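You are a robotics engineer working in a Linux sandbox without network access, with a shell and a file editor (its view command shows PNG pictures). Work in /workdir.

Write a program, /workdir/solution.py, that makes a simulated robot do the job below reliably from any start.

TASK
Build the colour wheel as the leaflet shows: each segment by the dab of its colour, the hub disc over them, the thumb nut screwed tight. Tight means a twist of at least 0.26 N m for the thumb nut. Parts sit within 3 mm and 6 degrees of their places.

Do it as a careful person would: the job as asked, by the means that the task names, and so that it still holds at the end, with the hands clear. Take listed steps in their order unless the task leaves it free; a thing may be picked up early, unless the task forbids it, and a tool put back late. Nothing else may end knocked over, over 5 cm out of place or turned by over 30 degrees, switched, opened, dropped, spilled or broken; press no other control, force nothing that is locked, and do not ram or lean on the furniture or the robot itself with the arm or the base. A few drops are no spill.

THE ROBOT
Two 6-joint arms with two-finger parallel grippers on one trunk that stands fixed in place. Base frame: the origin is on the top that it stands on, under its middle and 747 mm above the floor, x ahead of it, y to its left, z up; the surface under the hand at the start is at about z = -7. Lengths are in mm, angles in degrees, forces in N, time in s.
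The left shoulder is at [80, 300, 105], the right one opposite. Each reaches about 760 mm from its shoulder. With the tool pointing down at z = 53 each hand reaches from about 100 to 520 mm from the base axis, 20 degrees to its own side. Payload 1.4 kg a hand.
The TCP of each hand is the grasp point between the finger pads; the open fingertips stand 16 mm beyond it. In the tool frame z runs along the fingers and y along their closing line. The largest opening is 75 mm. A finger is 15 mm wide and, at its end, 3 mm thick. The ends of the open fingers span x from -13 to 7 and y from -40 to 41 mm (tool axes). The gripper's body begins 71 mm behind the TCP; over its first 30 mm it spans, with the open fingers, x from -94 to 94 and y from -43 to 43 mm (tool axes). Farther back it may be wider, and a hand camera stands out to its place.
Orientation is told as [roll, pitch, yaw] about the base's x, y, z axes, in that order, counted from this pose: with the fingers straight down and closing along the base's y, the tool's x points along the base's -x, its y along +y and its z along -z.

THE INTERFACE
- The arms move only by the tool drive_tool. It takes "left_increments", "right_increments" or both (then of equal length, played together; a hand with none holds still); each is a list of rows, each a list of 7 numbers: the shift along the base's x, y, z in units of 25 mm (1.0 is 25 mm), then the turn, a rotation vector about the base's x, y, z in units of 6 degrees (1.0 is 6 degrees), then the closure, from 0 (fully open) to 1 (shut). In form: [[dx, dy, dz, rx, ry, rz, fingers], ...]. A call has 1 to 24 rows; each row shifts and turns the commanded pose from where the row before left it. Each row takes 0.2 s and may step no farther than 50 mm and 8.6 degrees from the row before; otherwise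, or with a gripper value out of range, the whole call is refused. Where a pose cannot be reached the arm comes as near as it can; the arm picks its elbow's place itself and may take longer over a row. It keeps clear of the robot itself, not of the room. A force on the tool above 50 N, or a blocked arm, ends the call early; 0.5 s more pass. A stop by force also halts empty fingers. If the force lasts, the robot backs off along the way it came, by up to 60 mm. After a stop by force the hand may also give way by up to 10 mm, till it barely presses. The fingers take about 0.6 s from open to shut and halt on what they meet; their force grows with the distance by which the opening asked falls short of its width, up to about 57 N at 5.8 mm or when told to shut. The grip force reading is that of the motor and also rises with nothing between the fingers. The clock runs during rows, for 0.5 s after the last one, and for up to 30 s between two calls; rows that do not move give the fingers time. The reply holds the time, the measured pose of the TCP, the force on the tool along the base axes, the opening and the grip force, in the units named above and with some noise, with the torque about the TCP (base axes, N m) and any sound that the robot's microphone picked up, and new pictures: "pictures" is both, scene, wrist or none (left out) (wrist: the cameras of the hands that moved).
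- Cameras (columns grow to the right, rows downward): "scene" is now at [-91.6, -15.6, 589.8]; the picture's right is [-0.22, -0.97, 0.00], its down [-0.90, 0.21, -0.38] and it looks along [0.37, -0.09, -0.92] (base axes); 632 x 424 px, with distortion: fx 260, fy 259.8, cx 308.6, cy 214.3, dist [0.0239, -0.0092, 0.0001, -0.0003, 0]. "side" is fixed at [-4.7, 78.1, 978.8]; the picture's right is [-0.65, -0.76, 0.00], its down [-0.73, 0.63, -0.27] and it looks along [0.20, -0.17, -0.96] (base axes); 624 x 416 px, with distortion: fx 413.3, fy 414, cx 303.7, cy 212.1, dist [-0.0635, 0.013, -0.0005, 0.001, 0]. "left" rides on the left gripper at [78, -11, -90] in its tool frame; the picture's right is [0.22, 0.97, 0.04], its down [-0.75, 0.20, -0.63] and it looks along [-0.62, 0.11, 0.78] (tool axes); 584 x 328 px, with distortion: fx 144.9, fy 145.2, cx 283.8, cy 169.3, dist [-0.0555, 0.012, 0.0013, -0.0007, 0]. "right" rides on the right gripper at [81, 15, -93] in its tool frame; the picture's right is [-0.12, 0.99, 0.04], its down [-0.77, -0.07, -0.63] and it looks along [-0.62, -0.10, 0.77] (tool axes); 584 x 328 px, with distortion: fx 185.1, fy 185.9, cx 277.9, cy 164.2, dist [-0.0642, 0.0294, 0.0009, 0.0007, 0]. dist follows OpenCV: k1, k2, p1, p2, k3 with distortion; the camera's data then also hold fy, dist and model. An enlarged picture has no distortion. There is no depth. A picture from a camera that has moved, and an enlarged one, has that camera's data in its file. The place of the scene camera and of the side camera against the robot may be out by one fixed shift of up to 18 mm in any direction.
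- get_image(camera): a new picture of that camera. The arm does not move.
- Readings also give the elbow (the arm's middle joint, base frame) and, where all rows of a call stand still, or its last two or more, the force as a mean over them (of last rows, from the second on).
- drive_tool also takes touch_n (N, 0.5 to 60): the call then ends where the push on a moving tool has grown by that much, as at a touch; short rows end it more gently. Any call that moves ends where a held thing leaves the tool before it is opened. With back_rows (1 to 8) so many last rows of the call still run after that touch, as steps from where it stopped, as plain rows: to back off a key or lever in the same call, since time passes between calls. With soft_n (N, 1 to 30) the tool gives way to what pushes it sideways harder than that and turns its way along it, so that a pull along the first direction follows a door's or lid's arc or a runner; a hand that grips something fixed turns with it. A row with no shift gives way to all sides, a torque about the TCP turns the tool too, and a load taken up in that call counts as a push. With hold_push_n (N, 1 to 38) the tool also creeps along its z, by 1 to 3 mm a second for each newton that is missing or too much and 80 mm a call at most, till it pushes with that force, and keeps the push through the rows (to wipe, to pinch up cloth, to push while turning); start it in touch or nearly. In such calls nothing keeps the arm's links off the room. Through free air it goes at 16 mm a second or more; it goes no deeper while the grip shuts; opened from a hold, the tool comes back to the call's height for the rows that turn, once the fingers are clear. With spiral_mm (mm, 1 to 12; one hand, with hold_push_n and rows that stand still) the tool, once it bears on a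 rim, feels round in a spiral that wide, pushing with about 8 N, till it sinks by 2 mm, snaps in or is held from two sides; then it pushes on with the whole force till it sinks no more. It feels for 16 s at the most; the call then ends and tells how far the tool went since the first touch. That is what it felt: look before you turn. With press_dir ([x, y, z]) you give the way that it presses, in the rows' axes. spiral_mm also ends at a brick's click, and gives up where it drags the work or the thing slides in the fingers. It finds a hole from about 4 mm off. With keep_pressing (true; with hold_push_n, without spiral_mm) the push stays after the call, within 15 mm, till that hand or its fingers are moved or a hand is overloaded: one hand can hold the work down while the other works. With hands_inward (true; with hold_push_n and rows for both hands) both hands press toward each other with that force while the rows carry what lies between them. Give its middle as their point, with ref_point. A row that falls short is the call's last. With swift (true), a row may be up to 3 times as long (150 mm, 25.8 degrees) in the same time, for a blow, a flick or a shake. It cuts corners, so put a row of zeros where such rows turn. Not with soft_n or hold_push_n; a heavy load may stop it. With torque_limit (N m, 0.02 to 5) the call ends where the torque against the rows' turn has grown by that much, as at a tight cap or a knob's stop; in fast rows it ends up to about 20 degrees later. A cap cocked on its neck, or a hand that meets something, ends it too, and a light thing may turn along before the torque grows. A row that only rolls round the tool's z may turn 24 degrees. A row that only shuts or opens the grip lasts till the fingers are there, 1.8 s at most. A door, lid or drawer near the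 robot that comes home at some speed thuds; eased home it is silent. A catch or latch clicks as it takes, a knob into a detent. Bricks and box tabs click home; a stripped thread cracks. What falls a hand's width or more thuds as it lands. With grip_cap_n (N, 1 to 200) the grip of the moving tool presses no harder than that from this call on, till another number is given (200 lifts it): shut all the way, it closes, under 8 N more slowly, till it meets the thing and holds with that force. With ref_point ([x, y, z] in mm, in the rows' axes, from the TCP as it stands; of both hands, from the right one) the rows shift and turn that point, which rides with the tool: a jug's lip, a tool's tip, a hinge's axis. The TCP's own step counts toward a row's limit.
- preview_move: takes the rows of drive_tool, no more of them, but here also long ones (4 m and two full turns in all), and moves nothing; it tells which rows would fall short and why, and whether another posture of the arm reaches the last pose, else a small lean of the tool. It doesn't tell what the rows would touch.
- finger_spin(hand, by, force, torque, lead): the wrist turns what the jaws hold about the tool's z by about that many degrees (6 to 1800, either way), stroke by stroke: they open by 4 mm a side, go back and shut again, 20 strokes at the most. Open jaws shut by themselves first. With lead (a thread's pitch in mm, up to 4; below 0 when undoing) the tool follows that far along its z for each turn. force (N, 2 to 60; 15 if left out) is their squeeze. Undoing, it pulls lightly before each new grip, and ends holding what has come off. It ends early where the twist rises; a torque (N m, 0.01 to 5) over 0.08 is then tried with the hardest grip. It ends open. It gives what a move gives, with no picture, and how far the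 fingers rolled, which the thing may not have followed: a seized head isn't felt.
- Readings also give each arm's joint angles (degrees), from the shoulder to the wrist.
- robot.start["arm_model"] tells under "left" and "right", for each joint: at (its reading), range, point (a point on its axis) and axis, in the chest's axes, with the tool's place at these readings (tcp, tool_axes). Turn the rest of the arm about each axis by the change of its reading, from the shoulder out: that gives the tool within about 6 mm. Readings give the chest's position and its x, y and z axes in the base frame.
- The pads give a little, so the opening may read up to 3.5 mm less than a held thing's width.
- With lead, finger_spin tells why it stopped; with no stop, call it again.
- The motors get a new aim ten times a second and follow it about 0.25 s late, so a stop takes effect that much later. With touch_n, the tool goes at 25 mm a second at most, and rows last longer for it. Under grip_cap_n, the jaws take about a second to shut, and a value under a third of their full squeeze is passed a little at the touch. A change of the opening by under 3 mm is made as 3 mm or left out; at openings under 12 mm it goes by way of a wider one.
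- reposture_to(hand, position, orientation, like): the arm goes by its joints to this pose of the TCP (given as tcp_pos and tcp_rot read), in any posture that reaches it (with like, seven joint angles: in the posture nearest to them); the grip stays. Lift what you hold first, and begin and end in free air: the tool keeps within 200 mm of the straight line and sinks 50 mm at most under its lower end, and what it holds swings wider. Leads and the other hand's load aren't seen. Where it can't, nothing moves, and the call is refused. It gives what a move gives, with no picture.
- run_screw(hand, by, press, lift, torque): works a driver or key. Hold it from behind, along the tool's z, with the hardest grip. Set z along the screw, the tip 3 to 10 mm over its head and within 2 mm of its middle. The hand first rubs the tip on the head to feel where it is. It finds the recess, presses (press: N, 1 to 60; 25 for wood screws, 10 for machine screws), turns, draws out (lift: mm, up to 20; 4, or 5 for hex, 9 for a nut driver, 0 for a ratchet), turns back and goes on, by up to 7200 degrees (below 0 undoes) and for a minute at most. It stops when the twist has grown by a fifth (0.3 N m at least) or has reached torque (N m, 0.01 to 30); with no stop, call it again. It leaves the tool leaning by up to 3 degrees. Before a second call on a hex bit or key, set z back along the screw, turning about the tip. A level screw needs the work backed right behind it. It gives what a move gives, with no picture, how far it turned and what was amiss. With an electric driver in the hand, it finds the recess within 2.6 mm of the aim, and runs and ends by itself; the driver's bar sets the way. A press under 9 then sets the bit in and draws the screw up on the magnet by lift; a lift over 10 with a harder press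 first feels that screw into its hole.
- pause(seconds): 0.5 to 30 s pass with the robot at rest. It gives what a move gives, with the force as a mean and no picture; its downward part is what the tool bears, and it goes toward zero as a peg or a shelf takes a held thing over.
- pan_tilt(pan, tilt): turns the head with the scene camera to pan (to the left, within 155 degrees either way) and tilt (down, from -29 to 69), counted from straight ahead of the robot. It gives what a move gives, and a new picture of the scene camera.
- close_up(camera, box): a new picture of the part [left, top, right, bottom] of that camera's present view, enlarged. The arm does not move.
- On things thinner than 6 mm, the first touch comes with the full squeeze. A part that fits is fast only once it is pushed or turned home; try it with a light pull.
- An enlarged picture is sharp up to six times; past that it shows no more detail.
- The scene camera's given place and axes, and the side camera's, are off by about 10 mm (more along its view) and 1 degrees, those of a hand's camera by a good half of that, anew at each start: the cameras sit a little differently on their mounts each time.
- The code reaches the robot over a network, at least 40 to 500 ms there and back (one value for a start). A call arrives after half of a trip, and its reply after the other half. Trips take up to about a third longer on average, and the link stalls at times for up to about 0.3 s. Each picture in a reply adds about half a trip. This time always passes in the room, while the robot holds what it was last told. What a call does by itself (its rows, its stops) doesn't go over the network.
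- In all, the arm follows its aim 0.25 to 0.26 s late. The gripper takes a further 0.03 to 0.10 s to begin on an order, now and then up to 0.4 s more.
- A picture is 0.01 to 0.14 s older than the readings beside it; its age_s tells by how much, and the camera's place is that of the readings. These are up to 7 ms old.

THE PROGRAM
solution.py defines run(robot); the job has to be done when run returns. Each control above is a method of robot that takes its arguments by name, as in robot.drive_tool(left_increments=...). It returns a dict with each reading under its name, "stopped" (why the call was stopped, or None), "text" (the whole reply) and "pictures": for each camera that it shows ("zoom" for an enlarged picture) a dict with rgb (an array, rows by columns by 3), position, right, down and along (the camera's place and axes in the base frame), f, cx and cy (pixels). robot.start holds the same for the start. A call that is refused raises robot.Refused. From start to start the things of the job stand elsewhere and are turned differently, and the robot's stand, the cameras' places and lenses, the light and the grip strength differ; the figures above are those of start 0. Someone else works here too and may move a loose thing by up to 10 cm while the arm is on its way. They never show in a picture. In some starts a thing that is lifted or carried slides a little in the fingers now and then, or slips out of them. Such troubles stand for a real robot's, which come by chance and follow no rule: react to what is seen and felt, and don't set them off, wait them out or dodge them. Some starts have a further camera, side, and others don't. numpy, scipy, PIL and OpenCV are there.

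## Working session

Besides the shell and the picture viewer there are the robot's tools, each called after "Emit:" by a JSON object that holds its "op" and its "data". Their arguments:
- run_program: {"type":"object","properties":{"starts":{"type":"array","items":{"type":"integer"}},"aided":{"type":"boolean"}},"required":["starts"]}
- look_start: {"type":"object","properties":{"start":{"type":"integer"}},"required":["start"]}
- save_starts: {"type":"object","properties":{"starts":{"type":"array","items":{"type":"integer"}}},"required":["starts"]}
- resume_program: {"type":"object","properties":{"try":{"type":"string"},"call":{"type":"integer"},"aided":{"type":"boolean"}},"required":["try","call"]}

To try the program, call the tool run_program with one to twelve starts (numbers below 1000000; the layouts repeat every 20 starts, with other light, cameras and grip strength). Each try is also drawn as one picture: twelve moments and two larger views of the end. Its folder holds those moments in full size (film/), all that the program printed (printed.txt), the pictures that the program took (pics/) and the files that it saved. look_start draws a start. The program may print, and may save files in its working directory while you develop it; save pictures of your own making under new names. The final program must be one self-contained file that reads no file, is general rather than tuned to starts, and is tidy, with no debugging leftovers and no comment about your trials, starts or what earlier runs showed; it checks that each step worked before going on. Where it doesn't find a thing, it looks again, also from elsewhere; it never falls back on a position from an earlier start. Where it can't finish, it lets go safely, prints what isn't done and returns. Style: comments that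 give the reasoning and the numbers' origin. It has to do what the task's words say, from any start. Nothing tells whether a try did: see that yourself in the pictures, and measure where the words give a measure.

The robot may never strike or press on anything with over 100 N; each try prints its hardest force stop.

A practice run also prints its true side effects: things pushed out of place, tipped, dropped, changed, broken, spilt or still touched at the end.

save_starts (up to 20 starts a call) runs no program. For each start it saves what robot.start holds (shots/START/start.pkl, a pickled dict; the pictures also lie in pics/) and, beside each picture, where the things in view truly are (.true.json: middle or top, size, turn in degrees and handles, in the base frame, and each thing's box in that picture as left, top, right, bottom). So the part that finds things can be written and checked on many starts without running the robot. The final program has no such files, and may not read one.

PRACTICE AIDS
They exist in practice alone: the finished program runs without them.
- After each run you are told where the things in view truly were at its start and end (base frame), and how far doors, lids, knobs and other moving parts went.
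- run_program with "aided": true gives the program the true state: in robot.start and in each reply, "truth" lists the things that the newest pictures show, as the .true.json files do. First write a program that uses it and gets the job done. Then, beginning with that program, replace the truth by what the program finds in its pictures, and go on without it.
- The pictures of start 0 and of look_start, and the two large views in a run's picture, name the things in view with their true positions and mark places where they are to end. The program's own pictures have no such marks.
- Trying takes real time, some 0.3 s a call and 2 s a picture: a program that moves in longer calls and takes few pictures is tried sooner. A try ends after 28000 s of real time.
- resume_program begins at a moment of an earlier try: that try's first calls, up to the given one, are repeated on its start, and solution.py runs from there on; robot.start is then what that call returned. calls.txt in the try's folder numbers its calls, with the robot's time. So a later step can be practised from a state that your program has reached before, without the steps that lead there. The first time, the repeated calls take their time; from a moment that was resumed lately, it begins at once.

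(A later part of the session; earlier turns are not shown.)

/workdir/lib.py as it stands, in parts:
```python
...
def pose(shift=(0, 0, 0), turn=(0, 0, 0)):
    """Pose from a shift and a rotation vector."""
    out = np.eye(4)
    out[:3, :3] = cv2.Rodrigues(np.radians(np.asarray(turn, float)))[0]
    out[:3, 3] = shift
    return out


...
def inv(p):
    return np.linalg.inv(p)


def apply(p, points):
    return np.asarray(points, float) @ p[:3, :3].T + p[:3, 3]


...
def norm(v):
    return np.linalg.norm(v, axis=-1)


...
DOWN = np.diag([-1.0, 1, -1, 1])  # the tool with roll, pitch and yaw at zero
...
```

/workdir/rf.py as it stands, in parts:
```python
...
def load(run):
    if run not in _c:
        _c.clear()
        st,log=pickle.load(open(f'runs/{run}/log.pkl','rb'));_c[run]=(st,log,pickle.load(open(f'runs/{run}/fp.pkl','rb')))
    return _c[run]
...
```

```bash
cd /workdir && cat src/c_vision.py
```

```text
# ---------------------------------------------------------------- seeing

def tint_of(rgb):
    """Colour without brightness, as a complex number: its angle is the hue.

    The 30 grey levels added to the sum keep the grain of dark places from counting."""
    r, g, b = np.moveaxis(np.asarray(rgb, np.float32), -1, 0)
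    return ((2 * r - g - b) / np.sqrt(6) + 1j * (g - b) / np.sqrt(2)) / (r + g + b + 30)


def camera_pose(picture):
    out = pose(picture["position"])
    axes = np.array([picture["right"], picture["down"], picture["along"]]).T
    out[:3, :3] = Rotation.from_matrix(axes).as_matrix()
    return out


def sample(image, uv):
    """Values of an image at pixel positions (an array of one or two dimensions of them)."""
    grid = np.ascontiguousarray(uv.reshape(len(uv), -1, 2), np.float32)
    values = cv2.remap(image, grid, None, cv2.INTER_LINEAR, borderMode=cv2.BORDER_REPLICATE)
    return values.reshape(uv.shape[:-1] + image.shape[2:])


class View:
    """An enlarged picture (so without distortion) and where its camera is believed to be."""

    def __init__(self, picture, place, size):
        self.rgb = cv2.GaussianBlur(np.asarray(picture["rgb"], np.float32), (0, 0), 0.7)
        self.tint = tint_of(cv2.GaussianBlur(self.rgb, (0, 0), 0.8))
        self.f, self.centre = picture["f"], np.array([picture["cx"], picture["cy"]])
        self.place, self.size = place, size
        self.clear = np.zeros(self.tint.shape, np.float32)  # 0 where something is in the way
        self.clear[3:-3, 3:-3] = 1

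    def in_axes_of(self, thing):
        """The same view for poses that are given in the axes of a thing."""
        other = copy.copy(self)
        other.place = inv(thing) @ self.place
        return other

    def pixels(self, points):
        q = apply(inv(self.place), points)
        return self.centre + self.f * q[..., :2] / np.maximum(q[..., 2:], 1.0)

    def px_per_mm(self, point):
        return self.f / max(apply(inv(self.place), point)[2], 1.0)

    def on_level(self, uv, z):
        """The point at height z that a pixel shows."""
        ray = self.place[:3, :3] @ np.r_[(uv - self.centre) / self.f, 1]
        return self.place[:3, 3] + ray * (z - self.place[2, 3]) / ray[2]

    def hull(self, points, grow=0):
        """Mask of what a convex solid covers, widened by some pixels."""
        mask = np.zeros(self.clear.shape, np.uint8)
        corners = cv2.convexHull(np.clip(self.pixels(points), -1e4, 1e4).round().astype(np.int32))
        cv2.fillConvexPoly(mask, corners, 1)
        if grow >= 1:
            cv2.polylines(mask, [corners], True, 1, int(2 * grow))
        return mask > 0

    def without(self, solids, margin=1.0):
        """The same view with some convex solids (the corners of each) masked out."""
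        other = copy.copy(self)
        other.clear = self.clear.copy()
        for corners in solids:
            other.clear[self.hull(corners, 2 + margin * self.px_per_mm(corners.mean(0)))] = 0
        return other

    def edge_lines(self, rows, where):
        """The visible ones of a shape's edge rows: points, pixels and outward normals."""
        points = apply(where, rows[:, :3] * self.size)
        uv = self.pixels(points)
        along = self.pixels(points + 0.05 * rows[:, 3:6] @ where[:3, :3].T) - uv
        out = self.pixels(points + 0.05 * rows[:, 6:] @ where[:3, :3].T) - uv
        normal = along[:, ::-1] * [1, -1] / (norm(along)[:, None] + 1e-9)
        normal *= np.where((normal * out).sum(1) < 0, -1, 1)[:, None]
        seen = sample(self.clear, uv) > 0.99
        return rows[seen, :3] * self.size, uv[seen], normal[seen]

    def nearest_edges(self, uv, normal, reach, likeness=None):
        """Offset along each normal to the likeliest edge within reach, and its weight.

        With `likeness`, only an edge across which that falls counts."""
        steps = np.arange(-np.ceil(reach) - 1.5, np.ceil(reach) + 1.6, 0.5)
        grid = uv[:, None] + normal[:, None] * steps[:, None]
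        profile = sample(self.rgb, grid)
        slope = norm(profile[:, :-2] - profile[:, 2:])
        before, at, after = slope[:, :-2], slope[:, 1:-1], slope[:, 2:]
        steps, grid = steps[2:-2], grid[:, 2:-2]
        # Grain alone gives slopes of up to 3 grey levels a pixel.
        peak = (at >= before) & (at > after) & (at > 3) & (sample(self.clear, grid) > 0.99)
        weight = peak * np.clip(at / 9, 0, 1)
        if likeness is not None:
            fall = sample(likeness, grid - 4 * normal[:, None]) - sample(likeness, grid + 3 * normal[:, None])
            weight *= np.clip(2 * fall - 0.3, 0, 1)
        pick = (np.arange(len(uv)), (weight * np.sqrt(at) * np.exp(-(steps / reach) ** 2)).argmax(1))
        bend = np.minimum(before[pick] - 2 * at[pick] + after[pick], -1e-9)
        return steps[pick[1]] + np.clip(0.25 * (before[pick] - after[pick]) / bend, -0.25, 0.25), weight[pick]


def fit_pose(view, shape, start, likeness, reach, doubt, expected=None, shaded=False):
    """Fit a shape's edges to the picture, beginning within `reach` mm of them.

    The first rounds follow the outline in `likeness` (high where the shape's colour is),
    which shadows and side faces don't disturb; the last ones take every sharp edge.
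    `doubt` holds the spreads of shift and turn (base axes) about the expected pose.
    Returns the pose and the share of its outline that the picture bears out."""
    where, middle = start, shape.middle * view.size
    expected = start if expected is None else expected
    scale = view.px_per_mm(apply(start, middle))
    rounds = [(max(reach * scale * k, 2.5), True) for k in (1, 1, 0.6, 0.4, 0.25, 0.15)]
    rounds += [(2.0, False), (1.5, False), (1.5, False)]
    prior = np.diag(1 / np.asarray(doubt, float) ** 2)
    support = {}
    for pixels, by_colour in rounds:
        outline, others = shape.edges(apply(inv(where), view.place[:3, 3]) / view.size, shaded)
        points, uv, normal = view.edge_lines(outline if by_colour else np.vstack([outline, others]), where)
        if len(points) < 12:
            return where, 0.0
        offset, weight = view.nearest_edges(uv, normal, pixels, likeness if by_colour else None)
        found = uv + normal * offset[:, None]
        spread = pixels / 4
        for _ in range(4):
            world, pivot = apply(where, points), apply(where, middle)
            uv = view.pixels(world)
            miss = ((found - uv) * normal).sum(1)
            by_shift = np.stack([((view.pixels(world + 0.01 * e) - uv) * normal).sum(1) / 0.01
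                                 for e in np.eye(3)], 1)
            slopes = np.c_[by_shift, np.radians(np.cross(world - pivot, by_shift))]
            w = weight / (1 + (miss / spread) ** 2) / (2 * spread) ** 2
            drift = np.r_[pivot - apply(expected, middle), turn_of(where @ inv(expected))]
            step = np.linalg.solve((slopes.T * w) @ slopes + prior, (slopes.T * w) @ miss - prior @ drift)
            where = pose(step[:3]) @ about(pivot, step[3:]) @ where
        support[by_colour] = np.mean((weight > 0) & (np.abs(miss) < max(1.2, 0.6 * scale)))
    return where, float(np.sqrt(support[True] * support[False]))


def search_pose(view, start, middle, points, merit, doubt, tries=3000):
    """The pose near `start` whose projected points have most merit (cross-entropy search)."""
    rng = np.random.default_rng(0)
    pivot = apply(start, middle * view.size)
    arms = apply(start, points * view.size) - pivot
    doubt = np.asarray(doubt, float)
    steps = rng.normal(size=(tries, 6)) * doubt
    for shrink in (0.4, 0.25, 0.15, 0.08, 0.04, 0):
        turns = Rotation.from_rotvec(steps[:, 3:], degrees=True).as_matrix()
        world = pivot + steps[:, None, :3] + arms @ turns.transpose(0, 2, 1)
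        best = steps[np.argsort(-merit(view.pixels(world)))[:25]]
        steps = np.vstack([best, np.repeat(best, 24, 0) + rng.normal(size=(600, 6)) * doubt * shrink])
    return pose(best[0, :3]) @ about(pivot, best[0, 3:]) @ start


# Hues of the six paints against a neutral ground, as angles of tint_of.
PAINT_HUE = dict(zip(COLOURS, (-3, 22, 48, 140, 213, 280)))
CREAM = 0.012 + 0.02j  # the frame's tint in average light


def painted(view):
    """How much more colourful each pixel is than the frame's cream, 0 to 1."""
    return np.clip((np.abs(view.tint - CREAM) - 0.03) / 0.12, 0, 1).astype(np.float32)


def search_frame(view, start, doubt, tries=12000):
    """Rough pose of the frame: each dab on its paint, with plain ring on both sides of it."""
    blur = 2.5 * view.px_per_mm(start[:3, 3])
    paint = painted(view)
    hue = np.degrees(np.angle(view.tint - CREAM))
    maps = [paint * np.exp(-(wrap(hue - PAINT_HUE[c]) / 25) ** 2) for c in COLOURS]
    bright = np.clip(view.rgb.mean(2) / np.percentile(view.rgb, 90) * 4 - 1.6, 0, 1)
    *maps, plain = [cv2.GaussianBlur((m * view.clear).astype(np.float32), (0, 0), blur)
                    for m in maps + [(1 - paint) * bright]]
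    spots = [(DAB_R, 0), (DAB_R, -16), (DAB_R, 16), (DAB_R - 18, 0)]
    points = np.array([apply(yawed(DAB_ANGLE[c] + a), (r, 0, DAB_Z)) for c in COLOURS for r, a in spots])

    def merit(uv):
        ring = sample(plain, uv).reshape(len(uv), 6, 4)[:, :, 1:].mean(2)
        return sum(np.sqrt(sample(m, uv[:, 4 * i])) * ring[:, i] for i, m in enumerate(maps))

    return search_pose(view, start, FRAME.middle, points, merit, doubt, tries)


class Palette:
    """The colours as one camera shows them, learnt from the dabs and the board."""

    def __init__(self):
        self.samples = {}

    def learn(self, view, frame):
        spots = {c: apply(yawed(a), [(DAB_R, y, DAB_Z) for y in (-6, 0, 6)]) for c, a in DAB_ANGLE.items()}
        spots["ring"] = arc(DAB_R, RING_Z, 12)[:, :3]
        spots["board"] = np.vstack([line((x, -110), (x, 110), 0, 15)[:, :3] for x in (125, 150)])
        for name, points in spots.items():
            uv = view.pixels(apply(frame, points * view.size))
            self.samples.setdefault(name, []).extend(sample(view.rgb, uv)[sample(view.clear, uv) > 0.99])

    def rgb(self, name):
        return np.median(self.samples[name], 0)

    def likeness(self, view, name):
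        """How much each pixel looks like a part: 0 for the board, about 1 for the part."""
        ring, wood = tint_of(self.rgb("ring")), tint_of(self.rgb("board"))
        if name == "disc":  # dark grey; the wood tells the colour cast where the ring is burnt out
            dark = 3 - 4 * view.rgb.max(2) / self.rgb("ring").max()
            grey = 2 - np.abs(view.tint - (ring + wood - 0.056 - 0.057j) / 2) / 0.033
            return (np.clip(dark, 0, 1) * np.clip(grey, 0, 1)).astype(np.float32)
        paints = ("orange", "yellow") if name == "nut" else (name,)  # brass lies between these
        own = np.mean([tint_of(self.rgb(c)) for c in paints]) - ring
        if name == "nut":
            own *= max(1.0, 0.22 / abs(own))  # bright light washes out the paint, but not the brass
        tint = (view.tint - ring) / own
        board = np.clip(((wood - ring) / own).real, 0, 0.7)
        # The warm paints are only some 22 degrees of hue apart. The cool ones are 65 apart,
        # and light off the wood turns the hue of their sides by 30.
        spread = 28 if name == "nut" else 14 if name in ("red", "orange", "yellow") else 42
        match = np.exp(-(np.angle(tint, deg=True) / spread) ** 4)
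        return (np.clip((tint.real - board) / (1 - board), 0, 2.5) * match).astype(np.float32)


def top_only(view, likeness):
    """A part's likeness without its sides, which are much darker down in the wheel."""
    bright = view.rgb.max(2)
    top = np.average(bright, weights=(likeness > 0.5) + 1e-9)
    return (likeness * np.clip(5 * bright / top - 2.8, 0, 1)).astype(np.float32)


def find_part(view, shape, likeness, start, doubt, close=None):
    """Pose of a part near `start`, and how well the picture bears it out (0 to 1).

    With `close`, a fit within those narrower spreads is preferred as long as the picture
    bears it out nearly as well. Without, turns that look alike are tried too."""
    rim = shape.foot[::2].copy()
    rim[:, 2] = shape.waist
    inside, outside = (rim[:, :3] + d * rim[:, 6:] for d in (-4, 5))
    free = np.array([1, 1, 1, 1, 1, 1 if shape.look_alike[1:] else 0.001])  # a round part shows no yaw
    # A hidden place speaks neither for the part nor much against it.
    soft = cv2.GaussianBlur(np.where(view.clear > 0, likeness, np.float32(0.3)), (0, 0),
                            2 * view.px_per_mm(apply(start, shape.middle)))

    def merit(uv):
        values = sample(soft, uv)
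        return values[:, :len(rim)].mean(1) - values[:, len(rim):].mean(1)

    def seen_values(where, points):
        uv = view.pixels(apply(where, points * view.size))
        return sample(likeness, uv)[sample(view.clear, uv) > 0.5]

    def search(near, spread):
        return search_pose(view, near, shape.middle, np.vstack([inside, outside]), merit, free * spread, 1500)

    def fit(first, reach, spread, expected):
        # Shade and glare change how strong the colour is, so scale it to what this picture shows.
        own, ground = (seen_values(first, points) for points in (inside, outside))
        if min(len(own), len(ground)) < 0.3 * len(rim) or np.median(own) < np.median(ground) + 0.2:
            return first, 0.0
        scaled = np.clip((likeness - np.median(ground)) / (np.median(own) - np.median(ground)), 0, 1)
        return best_of(fit_pose(view, shape, first, scaled, reach, free * spread, expected, shaded)
                       for shaded in (False, True))

    rough = search(start, doubt)
    if close:
        near, far = fit(start, 1.5, close, start), fit(rough, 4, doubt, start)
        return far if far[1] > near[1] + 0.1 else near
    pivot = shape.middle * view.size
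    guesses = [search(rough @ about(pivot, angle * UP), np.minimum(doubt, 5)) for angle in shape.look_alike]
    return best_of(fit(guess, 4, doubt, start @ about(pivot, yaw_of(inv(start) @ guess) * UP))
                   for guess in guesses)


def find_nut(view, starts, doubt, favourite):
    """Pose of the nut however it lies, by its edges alone, and how well they bear it out.

    Its outline is much the same from all sides, so the pose that explains most edges wins.
    `favourite` is a find by its colour; that stands unless another is clearly better."""
    def edges_at(where):
        eye = apply(inv(where), view.place[:3, 3]) / view.size
        return view.edge_lines(np.vstack(NUT.edges(eye)), where)

    def evidence(where):
        _, uv, normal = edges_at(where)
        if len(uv) < 30:
            return -np.inf
        offset, weight = view.nearest_edges(uv, normal, 2)
        return np.sum(np.sqrt(weight) * (np.abs(offset) < max(0.8, 0.35 * scale)) - 0.6)

    def fit(start):
        points, _, normal = (column[::2] for column in edges_at(start))
        if len(points) < 15:
            return start, 0.0
        across = np.c_[normal ** 2 - 0.4, 2 * normal.prod(1)]  # an edge that runs askew counts against
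        rough = search_pose(view, start, NUT.middle, points / view.size,
                            lambda uv: (sample(grain, uv) * across).sum((1, 2)), (*doubt[:3], 8, 8, 8))
        return fit_pose(view, NUT, rough, None, 1.5, (4, 4, 4, 15, 15, 15))

    scale = view.px_per_mm(favourite[0][:3, 3])
    dy, dx = np.gradient(view.rgb, axis=(0, 1))
    grain = np.stack([dx * dx, dy * dy, dx * dy], -1).sum(2)  # the way that edges run at each pixel
    grain *= view.clear[..., None] / (grain[..., :1] + grain[..., 1:2] + 36 / scale)
    grain = cv2.GaussianBlur(grain, (0, 0), 0.5 * scale)
    best = max(map(fit, starts), key=lambda find: evidence(find[0]))
    # Edges alone bear out wrong poses by up to 0.7.
    return best if best[1] > 0.75 and evidence(best[0]) > evidence(favourite[0]) + 6 else favourite


def best_of(finds):
    return max(finds, key=lambda find: find[1])


def spot_part(view, shape, likeness, area, count=3):
    """Pixels within the area (its corners) where a patch of the part's size stands out most."""
    radius = norm(shape.foot[:, :2] - shape.middle[:2]).min() * view.px_per_mm(area.mean(0))
    near, far = (cv2.GaussianBlur(likeness * view.clear, (0, 0), k * radius) for k in (0.5, 1.3))
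    contrast = np.where(view.hull(area), near - 1.2 * far, -1).astype(np.float32)
    for _ in range(count):
        pixel = cv2.minMaxLoc(contrast)[3]
        yield np.array(pixel)
        if cv2.circle(contrast, pixel, int(2 * radius), -1, cv2.FILLED).max() < 0.08:
            return


def find_fingertip(view, tool, tip):
    """Pixel of a fingertip that stands dark against the frame, or None.

    A patch along the finger is split into dark and light; the tip is the middle of
    the last 1.5 mm of the dark wedge that comes in from the hand's side."""
    centre, behind = view.pixels(apply(tool, [tip, tip - 10 * UP]))
    ahead = (centre - behind) / norm(centre - behind)
    axes = np.array([ahead, [-ahead[1], ahead[0]]]) * view.px_per_mm(apply(tool, tip))
    grey = view.rgb.max(2)
    for half, step in ((24, 0.3), (5, 0.08)):
        grid = np.moveaxis(np.mgrid[-half:half:step, -half:half:step], 0, -1)
        patch = sample(grey, centre + grid @ axes)
        rear = patch[:len(patch) // 8]
        low = np.percentile(rear, 8)
        level = low + (0.3 if half > 10 else 0.45) * (np.median(patch[len(patch) // 2:]) - low)
        dark = cv2.morphologyEx((patch < level).astype(np.uint8), cv2.MORPH_OPEN, np.ones((5, 5)))
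        labels = cv2.connectedComponents(dark)[1]
        counts = np.bincount(labels[0], minlength=2)[1:]
        wedge = grid[labels == 1 + counts.argmax()]
        if not counts.any() or wedge[:, 0].max() > half - 1:
            return None
        end = wedge[wedge[:, 0] > wedge[:, 0].max() - 1.5]
        centre = centre + end.mean(0) @ axes
    return centre if 1.5 < np.ptp(end[:, 1]) < 6 else None
```

```bash
cd /workdir && cat src/z_dev.py src/z_drop.py build.sh rep.py dr.py st2.sh n5.py nt.py; cat state.py
```

```text
# ======== development only ========
import pickle, traceback, os
np.set_printoptions(precision=1, suppress=True, linewidth=220)
_run = run
LOG, N, JOB = [], [0], [None]
OUT = open('trace.txt', 'w')
def say(*a): print(f'[{N[0]}]', *a, file=OUT, flush=True)
def p6(p): return f'{p[:3,3]}{turn_of(p)}'
class Spy:
    def __init__(s, r): s._r = r; s.start = r.start; s.Refused = r.Refused
    def __getattr__(s, k):
        def f(**kw):
            r = getattr(s._r, k)(**kw); N[0] += 1; LOG.append((k, kw, r))
            odd = [l for l in r['text'].split('\n') if not l.startswith(('left_', 'right_', 'clock', 'chest', 'head', 'left joints allow', 'right joints allow'))]
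            if k not in ('close_up',) and odd: say('NOTE', k, odd)
            return r
        return f
def _overlay(view, shape, where, text):
    im = np.clip(view.rgb, 0, 255).astype(np.uint8).copy()
    e = cv2.morphologyEx((view.clear > .5).astype(np.uint8), cv2.MORPH_GRADIENT, np.ones((2, 2))) > 0; im[e] = (0, 255, 255)
    rows = np.vstack(shape.edges(apply(inv(where), view.place[:3, 3]) / view.size))
    for u in view.edge_lines(rows, where)[1]: cv2.circle(im, tuple(np.round(u * 16).astype(int).tolist()), 12, (255, 0, 255), -1, cv2.LINE_AA, 4)
    cv2.putText(im, text, (3, 14), 0, .5, (0, 0, 0), 3); cv2.putText(im, text, (3, 14), 0, .5, (255, 255, 255), 1)
    OV.append((N[0], text, cv2.imencode('.jpg', im[..., ::-1], [1, 92])[1]))
OV, FP, LK = [], [], [0, 0]
_lk = Palette.likeness
def likeness(p, view, name):
    LK[:] = name, {k: [p.rgb(k)] for k in p.samples}; return _lk(p, view, name)
Palette.likeness = likeness
_fp, _fit = find_part, fit_pose
def rel(w): return p6(inv(JOB[0].frame) @ w) if JOB[0] and JOB[0].frame is not None else p6(w)
def find_part(view, shape, likeness, start, *a, **k):
    w, s = _fp(view, shape, likeness, start, *a, **k)
    FP.append(dict(n=N[0], place=view.place, size=view.size, clear=np.packbits(view.clear > 0), name=LK[0], pal=LK[1], sunk=getattr(shape, 'sunk', 0), start=start, a=a, k=k, out=(w, s)))
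    ref = np.linalg.norm(view.place[:3, 3]) < 150
    say('  part', type(shape).__name__, f'{s:.2f}', f'held {apply(w, shape.handle * view.size)}' if ref else rel(w), 'from start', apply(w, shape.middle) - apply(start, shape.middle), turn_of(w @ inv(start)))
    _overlay(view, shape, w, f'{N[0]} {type(shape).__name__} {s:.2f}'); return w, s
def fit_pose(view, shape, *a, **k):
    w, s = _fit(view, shape, *a, **k)
    if shape is FRAME: say('  frame', f'{s:.2f}', rel(w)); _overlay(view, shape, w, f'{N[0]} Frame {s:.2f}')
    return w, s
_move = Arm.move
def move(a, *g, **k):
    r = _move(a, *g, **k)
    e = (a.tool[:3, 3] - g[-1][:3, 3], turn_of(a.tool @ inv(g[-1]))) if g else ()
    say('   move', a.side[0], len(g), *e, 'F', a.reading('force'), 'T', (a.reading('wrist_torque') * 100).round().astype(int), 'op', a.reading('opening'), a.reading('grip_force'), 'q46', a.joints[[3, 5]].round(), r or '')
    return r
Arm.move = move
def _trace(name):
    f = getattr(Job, name)
    def g(s, *a, **k):
        JOB[0] = s; say(name, *[x for x in a if isinstance(x, str)], *[x.side for x in a if isinstance(x, Arm)])
        try: r = f(s, *a, **k)
        except Trouble as e: say('TROUBLE in', name, e); raise
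        if isinstance(r, (float, bool, np.floating, np.bool_)): say(name, '->', r)
        return r
    setattr(Job, name, g)
for _n in dir(Job):
    if not _n.startswith('_') and _n not in 'solids part_in lies_at finds_in at seat carried head_view placed_parts board_half crowding holds sight_loose around check_hold plan_grip search_view settle sight_held build over_stud plan_stroke frame_in carry_to'.split(): _trace(_n)
def run(robot):
    try: _run(Spy(robot))
    except Exception: traceback.print_exc(file=OUT); print(traceback.format_exc()[-400:])
    OUT.flush()
    pickle.dump((robot.start, LOG), open('log.pkl', 'wb')); pickle.dump(OV, open('ov.pkl', 'wb')); pickle.dump(FP, open('fp.pkl', 'wb'))


# ======== development only: open the fingers at a random moment of a carry ========
DROP_PARTS, DROP_P = (*COLOURS, 'disc', 'nut'), 0.6
_D = dict(rng=None, plan={}, name=None, rows=0)
_lift = Job.lift
def lift(s, arm, name, held):
    if _D['rng'] is None:
        _D['rng'] = g = np.random.default_rng(int(abs(np.sum(s.robot.start['pictures']['scene']['rgb'][::7, ::7].astype(int)))))
        _D['plan'] = {n: int(g.integers(3, 32)) for n in DROP_PARTS if g.random() < DROP_P or n == 'nut'}
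    _D.update(name=name, rows=0)
    return _lift(s, arm, name, held)
Job.lift = lift
def _drive(s, **kw):
    f = Spy.__getattr__(s, 'drive_tool')
    key = [k for k in kw if k.endswith('increments')][0]; rows = kw[key]
    name = _D['name']
    if name in _D['plan'] and JOB[0].taken_at is not None and rows[0][6] == 1:
        k = _D['plan'][name] - _D['rows']; _D['rows'] += len(rows)
        if k < len(rows):
            del _D['plan'][name]
            if k > 0: f(**{**kw, key: rows[:k]})
            c = 1 - (SHAPES[name].width + 4) / 75
            r = dict(f(**{**kw, key: [x[:6] + [c] for x in rows[k:k + 2]] + [[0] * 6 + [c]] * 2}))
            t = [x for x in r.get('truth', []) if name in x['name'].split()]
            say('DROP', name, _D['rows'] - len(rows) + k, *[(apply(inv(JOB[0].frame), x['centre']).round().tolist(), x['tilt']) for x in t])
            r['stopped'] = 'injected drop'
            return r
    return f(**kw)
Spy.drive_tool = _drive
cd /workdir; cat src/[0a-y]*.py > lib.py
cp lib.py solution.py
if [ "$1" != final ]; then for f in "$@"; do cat src/z_$f.py >> solution.py; done; fi
# summary of a batch of runs
import sys,glob,re,os
for d in sorted(glob.glob(f'runs/{sys.argv[1]}_*'),key=lambda x:int(x.split('start')[1])):
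    T=open(d+'/trace.txt').read().split('\n')
    print('==',d[5:])
    n=0
    for l in T:
        if re.search('TROUBLE|NOTE|Error|DROP',l) and 'torque grew' not in l and not re.search('TROUBLE in (place_disc|screw_nut)',l):
            n+=1
            if n<9:print('  ',l[:210])
    S=[l.split()[2:] for l in T if ' SEAT ' in l]
    print('   seat max %.2f minsup %.2f'%(max([float(s[1]) for s in S if float(s[2])>.55]+[0]),min([float(s[2]) for s in S if float(s[2])>.55]+[1])),'odd',[s for s in S if 0<float(s[2])<=.55 or float(s[2])>.55 and float(s[1])>1.8],end=' ')
    D=[(l.split()[0],l.split()[2]) for l in T if ' DOWN ' in l]
    print('down',*[b for a,b in dict(D).items()],'| twist',*[':'.join(l.split()[2:]) if i==0 else l.split()[3] for i,l in enumerate(l for l in T if ' TWIST ' in l)][:30])
# where parts truly lay at each grasp after a drop / trouble
import sys,glob,re,pickle,numpy as np
for d in sorted(glob.glob(f'runs/{sys.argv[1]}*'),key=lambda x:(x[:8],int(x.split('start')[1].split('_')[0]))):
    st,LOG=pickle.load(open(d+'/log.pkl','rb'))
    T=open(d+'/trace.txt').read().split('\n')
    def truth(n,name):
        for i in range(min(n,len(LOG))-1,-2,-1):
            for x in (LOG[i][2] if i>=0 else st).get('truth',[]):
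                if name in x['name'].split() and ('frame'==name or 'wheel' not in x['name']): return x
    f=truth(5,'frame');a=np.radians(f['yaw']+90);R=np.array([[np.cos(a),np.sin(a),0],[-np.sin(a),np.cos(a),0],[0,0,1]])
    print('==',d[5:]);seen=set()
    for l in T:
        m=re.match(r'\[(\d+)\] grasp (\w+) (\w)',l)
        if m:
            if m[2] in seen or len(sys.argv)>2:
                x=truth(int(m[1]),m[2]);print(f'\n  {m[1]} {m[2]} {m[3]}',(R@(np.array(x['centre'])-f['centre'])+[0,0,25]).round().astype(int).tolist(),'t',x['tilt'],end='')
            seen.add(m[2])
        m=re.match(r'\[(\d+)\] TROUBLE in (grasp|place_segment|place_disc|screw_nut|survey|fit_part|set_upright|sight_first) (.*)',l)
        if m and 'injected' not in m[3]: print(f' !{m[1]} {m[3][:60]}',end='')
        if 'Error' in l: print('\n',l)
    print()
# st2.sh RUN: go on with the nut from any moment at which both arms are parked
python state.py $1 0 fit_part "job.placed = [*COLOURS, 'disc']; [(a.take(now), setattr(a, 'closure', 1 - float(a.reading('opening')) / 76)) for a in job.arms]; job.fit_part('nut')"
grep -E "^\[[0-9]+\] survey nut" runs/$1/trace.txt | tr '\n' ' '
from rf import *
import sys,time
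st,log,_=load('019_start67')
class R: start=st
job=Job(R());job.placed=[*COLOURS,'disc']
out={}
def grasp(arm,name,where,grip):
    t=where@grip;out['take']=t;arm.joints=arm.solve([t])[0][0];return inv(grip)
job.grasp=grasp;job.check_hold=lambda *a:None
def carry(arm,t): out['put']=t
job.carry_to=carry
for spot in ((0,255),(40,255),(40,190),(140,170)):
  L.SPOTX,L.SPOTY=spot;rng=np.random.default_rng(1);print(spot)
  for k in range(10):
    job.frame=pose((rng.uniform(238,330),rng.uniform(-80,80),15),(0,0,rng.uniform(-7,7)))
    c=job.at((rng.uniform(-50,140),-rng.uniform(140,260),0));t,a=180,rng.uniform(0,360);line=[]
    for go in range(5):
        w=pose(c,(0,0,a))@pose(turn=(0,t,0))@pose(-NUT.middle);w[2,3]+=15-job.solids('nut',w)[0][:,2].min()
        t0=time.time();job.stand_up(job.arms[1],w)
        n=out['put']@inv(out['take'])@w;r=tilt_of(n);a=np.degrees(np.arctan2(n[1,2],n[0,2]))+rng.normal()*10;c=apply(n,NUT.middle)
        line.append('%d(%d,%d)->%.0f'%(t,round(tilt_of(out['take']@DOWN)),round(tilt_of(out['put']@DOWN)),r))
        t=0 if r<30 else 54 if r<68 else 81 if r<108 else 180
        if t==0:break
    print('  ',job.frame[:2,3].round(),*line,'%.1fs'%(time.time()-t0))
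# trace with the nut's true pose
import sys,re,pickle
d='runs/'+sys.argv[1];lo,hi=int(sys.argv[2]),int(sys.argv[3]);name=sys.argv[4] if sys.argv[4:] else 'nut'
st,LOG=pickle.load(open(d+'/log.pkl','rb'));last=None
for l in open(d+'/trace.txt'):
    m=re.match(r'\[(\d+)\]',l)
    if m and lo<=int(m[1])<=hi and not re.search(r'part \w+ 0\.[0-3]|park|let_go',l):
        t=[(x['centre'],x['tilt']) for x in LOG[int(m[1])-1][2].get('truth',[]) if name in x['name'].split()] if int(m[1]) else last
        print(re.sub(r' +',' ',re.sub(r' T \[.*?\]| True','',l.rstrip()))[:170],*(t if t!=last else ''));last=t
# state.py run call method [code]: solution.py that goes on from the entry of that method after that call
import sys,pickle,base64,subprocess,zlib
run,call,meth=sys.argv[1],int(sys.argv[2]),sys.argv[3]
code=sys.argv[4] if len(sys.argv)>4 else 'getattr(job, meth)(*args)'
src=open(f'runs/{run}/solution.py').read()
G={'say':lambda *a:None};exec(src,G)
st,log=pickle.load(open(f'runs/{run}/log.pkl','rb'));n=[0]
class Fake:
    start=st;Refused=KeyError
    def __getattr__(s,k):
        def f(**kw):
            assert log[n[0]][0]==k,(n,k);n[0]+=1;return log[n[0]-1][2]
        return f
class Got(BaseException):pass
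f0=getattr(G['Job'],meth)
def hook(job,*a):
    if n[0]>=call: raise Got(job,a)
    return f0(job,*a)
setattr(G['Job'],meth,hook)
try:G['run'](Fake())
except Got as g: job,args=g.args
def plain(o): return {k:(v.samples if k=='palette' else v) for k,v in vars(o).items() if k not in('robot','arms','reply')}
import numpy as np
st2={k:v for k,v in st.items() if k!='truth'};st2['pictures']={c:{**p,'rgb':np.zeros_like(p['rgb'])} for c,p in st['pictures'].items()}
blob=base64.b64encode(zlib.compress(pickle.dumps((st2,plain(job),[plain(a) for a in job.arms],[('arm',job.arms.index(a)) if isinstance(a,G['Arm']) else a for a in args]))))
subprocess.run(['sh','build.sh','dev'])
open('solution.py','a').write(f'''
def _run(robot):
    import base64, zlib
    st, J, A, args = pickle.loads(zlib.decompress(base64.b64decode({blob!r})))
    now, robot.start = robot.start, st
    job = Job(robot); JOB[0] = job; meth = {meth!r}
    for o, d in zip([job] + job.arms, [J] + A):
        o.palette.samples = d.pop('palette'); vars(o).update(d)
    for a in job.arms:
        if a.side + '_opening' in now: a.reply = now
    args = [job.arms[a[1]] if isinstance(a, tuple) and a[0] == 'arm' else a for a in args]
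    {code}
''')
print('resume at call',n[0])
```

```bash
cd /workdir && cat > s14.py <<'E'
# progress of settle within grasp: distance moved in each try
import sys,glob,re,pickle,numpy as np
out=[]
for d in sorted(glob.glob(f'runs/{sys.argv[1]}_*')):
    st,LOG=pickle.load(open(d+'/log.pkl','rb'))
    for i,(k,kw,r) in enumerate(LOG):
        if kw.get('grip_cap_n')==40:
            side='left' if 'left_increments' in kw else 'right'
            j=i-1
            while LOG[j][0]!='close_up': j-=1
            P=[np.array(LOG[m][2][side+'_tcp_pos']) for m in [j-1]+list(range(j+1,i))]
            C=[np.linalg.norm(np.sum(LOG[m][1][side+'_increments'],0)[:3])*25/0.7 for m in range(j+1,i)]
            F=[LOG[m][2][side+'_force'][2] for m in [j-1]+list(range(j+1,i))]
            out.append((d[5:],i,np.round(C,1).tolist(),F))
out.sort(key=lambda o:-(o[2]+[0])[1])
for o in out[:14]:print(o)
print(len(out),np.percentile([max(o[3]) for o in out],[50,90,99,100]))
E
python s14.py '01[79]'
```

```text
('019_start67', 359, [10.4, 6.0, 4.9, 4.8], [0.1, 3.9, 3.9, 5.8, 7.5])
('019_start60', 191, [10.1, 4.0, 0.9], [1.2, 0.9, -0.5, -0.7])
('019_start61', 114, [6.7, 4.0], [-0.4, 1.2, 0.0])
('017_start52', 193, [10.2, 3.9, 1.8, 0.9], [0.1, 0.2, 0.3, -0.1, 0.2])
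('019_start59', 64, [8.9, 3.9], [0.0, -0.1, 0.1])
('017_start54', 90, [8.8, 3.8], [0.5, 1.7, 0.6])
('017_start57', 40, [4.9, 3.7], [-1.1, 0.6, 0.6])
('017_start49', 66, [8.1, 3.6, 1.0, 1.1], [0.1, 0.8, 1.2, -0.7, -0.9])
('017_start52', 39, [8.9, 3.6], [0.0, 1.4, 0.7])
('019_start62', 223, [11.2, 3.6], [-0.1, 0.8, 0.6])
('019_start64', 202, [10.7, 3.6, 1.4, 2.7], [0.2, 0.8, 1.8, -0.2, -0.7])
('019_start66', 214, [8.5, 3.6, 2.1, 2.1], [1.6, 0.1, 0.5, 0.1, -0.5])
('019_start69', 64, [7.6, 3.6], [-0.7, -0.4, 0.7])
('019_start69', 140, [8.4, 3.6, 1.0], [1.2, 0.7, 0.7, 0.0])
196 [1.   1.55 2.62 7.5 ]
```

```bash
cd /workdir && cat > s15.py <<'E'
# how near the hand's body came to other things
import sys,glob,pickle,numpy as np
from lib import *
H=np.array([(x,y,z) for x,z in ((-94,-71),(94,-71),(0,-71),(100,-72),(115,-92),(115,-120),(-94,-100)) for y in (-43,0,43)])
for d in sorted(glob.glob(f'runs/{sys.argv[1]}_*')):
    st,LOG=pickle.load(open(d+'/log.pkl','rb'))
    T=[t for t in st['truth'] if not any(w in t['name'] for w in ('segment','frame','disc','nut','board','table'))]
    if sys.argv[2:]: print(T)
    best=(1e9,)
    for i,(k,kw,r) in enumerate(LOG):
        for s in ('left','right'):
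            if s+'_increments' in kw:
                p=pose(r[s+'_tcp_pos'],Rotation.from_euler('xyz',r[s+'_tcp_rot'],degrees=True).as_rotvec(degrees=True))@DOWN
                P=apply(p,H)
                for t in T:
                    if 'size' not in t or 'centre' not in t: continue
                    q=np.abs(apply(inv(pose(t['centre'],(0,0,t.get('yaw',0)))),P))-np.array(t['size'])/2
                    g=np.linalg.norm(np.maximum(q,0),axis=1).min()
                    best=min(best,(round(g),i,t['name']))
    print(d[5:],best,end='; ')
E
python s15.py '01[379]'; python s15.py 021 v | cut -c1-1500
```

```text
Traceback (most recent call last):
  File "/workdir/s15.py", line 3, in <module>
    from lib import *
  File "/workdir/lib.py", line 6, in <module>
    from scipy.optimize import least_squares
  File "scipy/linalg/_cythonized_array_utils.pyx", line 11, in init scipy.linalg._cythonized_array_utils
  File "/workdir/nt.py", line 3, in <module>
    d='runs/'+sys.argv[1];lo,hi=int(sys.argv[2]),int(sys.argv[3]);name=sys.argv[4] if sys.argv[4:] else 'nut'
                                    ~~~~~~~~^^^
IndexError: list index out of range
Traceback (most recent call last):
  File "/workdir/s15.py", line 3, in <module>
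    from lib import *
  File "/workdir/lib.py", line 6, in <module>
    from scipy.optimize import least_squares
  File "scipy/linalg/_cythonized_array_utils.pyx", line 11, in init scipy.linalg._cythonized_array_utils
  File "/workdir/nt.py", line 3, in <module>
    d='runs/'+sys.argv[1];lo,hi=int(sys.argv[2]),int(sys.argv[3]);name=sys.argv[4] if sys.argv[4:] else 'nut'
                                ~~~^^^^^^^^^^^^^
ValueError: invalid literal for int() with base 10: 'v'
```

```bash
cd /workdir && mv nt.py ntr.py && rm -rf __pycache__ && python s15.py '01[379]' 2>&1 | tail -3; python s15.py 021 v 2>&1 | cut -c1-1500 | tail -3
```

```text
013_start11 (30, 185, 'colour wheel leaflet'); 013_start17 (2, 184, 'colour wheel leaflet'); 013_start32 (23, 42, 'colour wheel leaflet'); 013_start36 (50, 42, 'colour wheel leaflet'); 013_start40 (11, 208, 'colour wheel leaflet'); 013_start41 (32, 295, 'colour wheel leaflet'); 013_start42 (8, 218, 'colour wheel leaflet'); 013_start43 (0, 185, 'colour wheel leaflet'); 013_start44 (24, 214, 'colour wheel leaflet'); 013_start45 (17, 213, 'colour wheel leaflet'); 013_start47 (12, 220, 'colour wheel leaflet'); 013_start6 (23, 233, 'colour wheel leaflet'); 017_start17 (3, 196, 'colour wheel leaflet'); 017_start46 (22, 222, 'colour wheel leaflet'); 017_start48 (27, 194, 'colour wheel leaflet'); 017_start49 (25, 153, 'colour wheel leaflet'); 017_start50 (8, 188, 'colour wheel leaflet'); 017_start51 (27, 185, 'colour wheel leaflet'); 017_start52 (23, 42, 'colour wheel leaflet'); 017_start53 (28, 44, 'colour wheel leaflet'); 017_start54 (17, 187, 'colour wheel leaflet'); 017_start55 (42, 228, 'colour wheel leaflet'); 017_start56 (50, 42, 'colour wheel leaflet'); 017_start57 (2, 194, 'colour wheel leaflet'); 019_start58 (16, 224, 'colour wheel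 leaflet'); 019_start59 (34, 183, 'colour wheel leaflet'); 019_start60 (11, 218, 'colour wheel leaflet'); 019_start61 (34, 186, 'colour wheel leaflet'); 019_start62 (21, 193, 'colour wheel leaflet'); 019_start63 (0, 187, 'colour wheel leaflet'); 019_start64 (44, 203, 'colour wheel leaflet'); 019_start65 (15, 225, 'colour wheel leaflet'); 019_start66 (23, 232, 'colour wheel leaflet'); 019_start67 (12, 219, 'colour wheel leaflet'); 019_start68 (29, 190, 'colour wheel leaflet'); 019_start69 (27, 141, 'colour wheel leaflet'); [{'name': 'teal paint pot', 'centre': [300.0, -456.0, 64.0], 'size': [110.0, 110.0, 132.0], 'yaw': -150.0, 'tilt': 0, 'foot_top_z': [-2.0, 130.0]}, {'name': 'round wax brush', 'centre': [155.0, -466.0, 78.0], 'size': [54.0, 54.0, 159.0], 'yaw': -19.0, 'tilt': 0, 'foot_top_z': [-2.0, 157.0]}, {'name': 'folded teal t-shirt', 'centre': [92.0, -728.0, 29.0], 'size': [189.0, 229.0, 21.0], 'yaw': -93.0, 'tilt': 0, 'foot_top_z': [19.0, 40.0]}, {'name': 'folded teal t-shirt', 'centre': [102.0, -724.0, 8.0], 'size': [189.0, 229.0, 21.0], 'yaw': -95.0, 'tilt': 0, 'foot_top_z': [-4.0, 20.0]}]
021_start71 (8, 72, 'teal paint pot'); 
```

```bash
cd /workdir && python - <<'E'
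import pickle,glob,numpy as np
from lib import *
for d in ['019_start63','013_start43','017_start57','019_start60']:
    st,LOG=pickle.load(open(f'runs/{d}/log.pkl','rb'))
    for t in st['truth']:
        if 'leaflet' in t['name'] or 'frame' in t['name'] or 'board' in t['name']: print(d,t)
E
sed -i "s/'board','table'/'board','table','leaflet'/" s15.py; python s15.py '01[379]'; ls runs/019_start63 runs/019_start63/film | head -50
```

```text
019_start63 {'name': 'colour wheel frame', 'centre': [316.0, -33.0, 42.0], 'size': [190.0, 190.0, 48.0], 'yaw': -86.0, 'tilt': 0, 'foot_top_z': [19.0, 66.0]}
019_start63 {'name': 'colour wheel work board', 'centre': [344.0, -31.0, 15.0], 'size': [615.0, 280.0, 33.0], 'yaw': -86.0, 'tilt': 0, 'foot_top_z': [-1.0, 32.0]}
019_start63 {'name': 'colour wheel leaflet', 'centre': [612.0, 41.0, 128.0], 'size': [408.0, 187.0, 258.0], 'yaw': -82.0, 'tilt': 0, 'foot_top_z': [-1.0, 257.0]}
013_start43 {'name': 'colour wheel frame', 'centre': [316.0, -33.0, 42.0], 'size': [190.0, 190.0, 48.0], 'yaw': -86.0, 'tilt': 0, 'foot_top_z': [19.0, 66.0]}
013_start43 {'name': 'colour wheel work board', 'centre': [344.0, -31.0, 15.0], 'size': [615.0, 280.0, 33.0], 'yaw': -86.0, 'tilt': 0, 'foot_top_z': [-1.0, 32.0]}
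013_start43 {'name': 'colour wheel leaflet', 'centre': [612.0, 41.0, 128.0], 'size': [408.0, 187.0, 258.0], 'yaw': -82.0, 'tilt': 0, 'foot_top_z': [-1.0, 257.0]}
017_start57 {'name': 'colour wheel work board', 'centre': [323.0, -71.0, 11.0], 'size': [645.0, 293.0, 34.0], 'yaw': -86.0, 'tilt': 0, 'foot_top_z': [-7.0, 28.0]}
017_start57 {'name': 'colour wheel frame', 'centre': [293.0, -73.0, 39.0], 'size': [200.0, 200.0, 50.0], 'yaw': -86.0, 'tilt': 0, 'foot_top_z': [14.0, 64.0]}
017_start57 {'name': 'colour wheel leaflet', 'centre': [594.0, 24.0, 118.0], 'size': [394.0, 180.0, 249.0], 'yaw': -87.0, 'tilt': 0, 'foot_top_z': [-7.0, 242.0]}
019_start60 {'name': 'colour wheel leaflet', 'centre': [549.0, -89.0, 116.0], 'size': [391.0, 179.0, 247.0], 'yaw': -82.0, 'tilt': 0, 'foot_top_z': [-7.0, 240.0]}
019_start60 {'name': 'colour wheel work board', 'centre': [267.0, -52.0, 10.0], 'size': [640.0, 291.0, 34.0], 'yaw': -86.0, 'tilt': 0, 'foot_top_z': [-7.0, 27.0]}
019_start60 {'name': 'colour wheel frame', 'centre': [238.0, -54.0, 38.0], 'size': [198.0, 198.0, 50.0], 'yaw': -86.0, 'tilt': 0, 'foot_top_z': [13.0, 63.0]}
013_start11 (40, 134, 'teal paint pot'); 013_start17 (104, 159, 'teal paint pot'); 013_start32 (112, 111, 'water cup'); 013_start36 (102, 181, 'round wax brush'); 013_start40 (126, 130, 'round wax brush'); 013_start41 (126, 322, 'round wax brush'); 013_start42 (103, 186, 'white paint pot'); 013_start43 (1000000000.0,); 013_start44 (114, 166, 'water cup'); 013_start45 (143, 185, 'water cup'); 013_start47 (130, 0, 'round wax brush'); 013_start6 (118, 197, 'round wax brush'); 017_start17 (104, 168, 'teal paint pot'); 017_start46 (114, 192, 'round wax brush'); 017_start48 (91, 194, 'teal paint pot'); 017_start49 (218, 96, 'wash basket'); 017_start50 (73, 222, 'white paint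 pot'); 017_start51 (40, 131, 'teal paint pot'); 017_start52 (111, 111, 'water cup'); 017_start53 (116, 235, 'water cup'); 017_start54 (84, 194, 'teal paint pot'); 017_start55 (58, 89, 'water cup'); 017_start56 (112, 199, 'round wax brush'); 017_start57 (114, 157, 'teal paint pot'); 019_start58 (92, 173, 'round wax brush'); 019_start59 (52, 109, 'teal paint pot'); 019_start60 (104, 135, 'round wax brush'); 019_start61 (125, 223, 'round wax brush'); 019_start62 (104, 197, 'white paint pot'); 019_start63 (1000000000.0,); 019_start64 (113, 164, 'water cup'); 019_start65 (142, 193, 'water cup'); 019_start66 (116, 206, 'round wax brush'); 019_start67 (95, 136, 'round wax brush'); 019_start68 (91, 190, 'teal paint pot'); 019_start69 (267, 89, 'wash basket'); runs/019_start63:
calls.txt
film
film.png
fp.pkl
log.pkl
ov.pkl
pics
printed.txt
solution.py
trace.txt

runs/019_start63/film:
00_0s.png
01_23s.png
02_59s.png
03_83s.png
04_107s.png
05_136s.png
06_186s.png
07_231s.png
08_288s.png
09_357s.png
10_479s.png
11_577s.png
```

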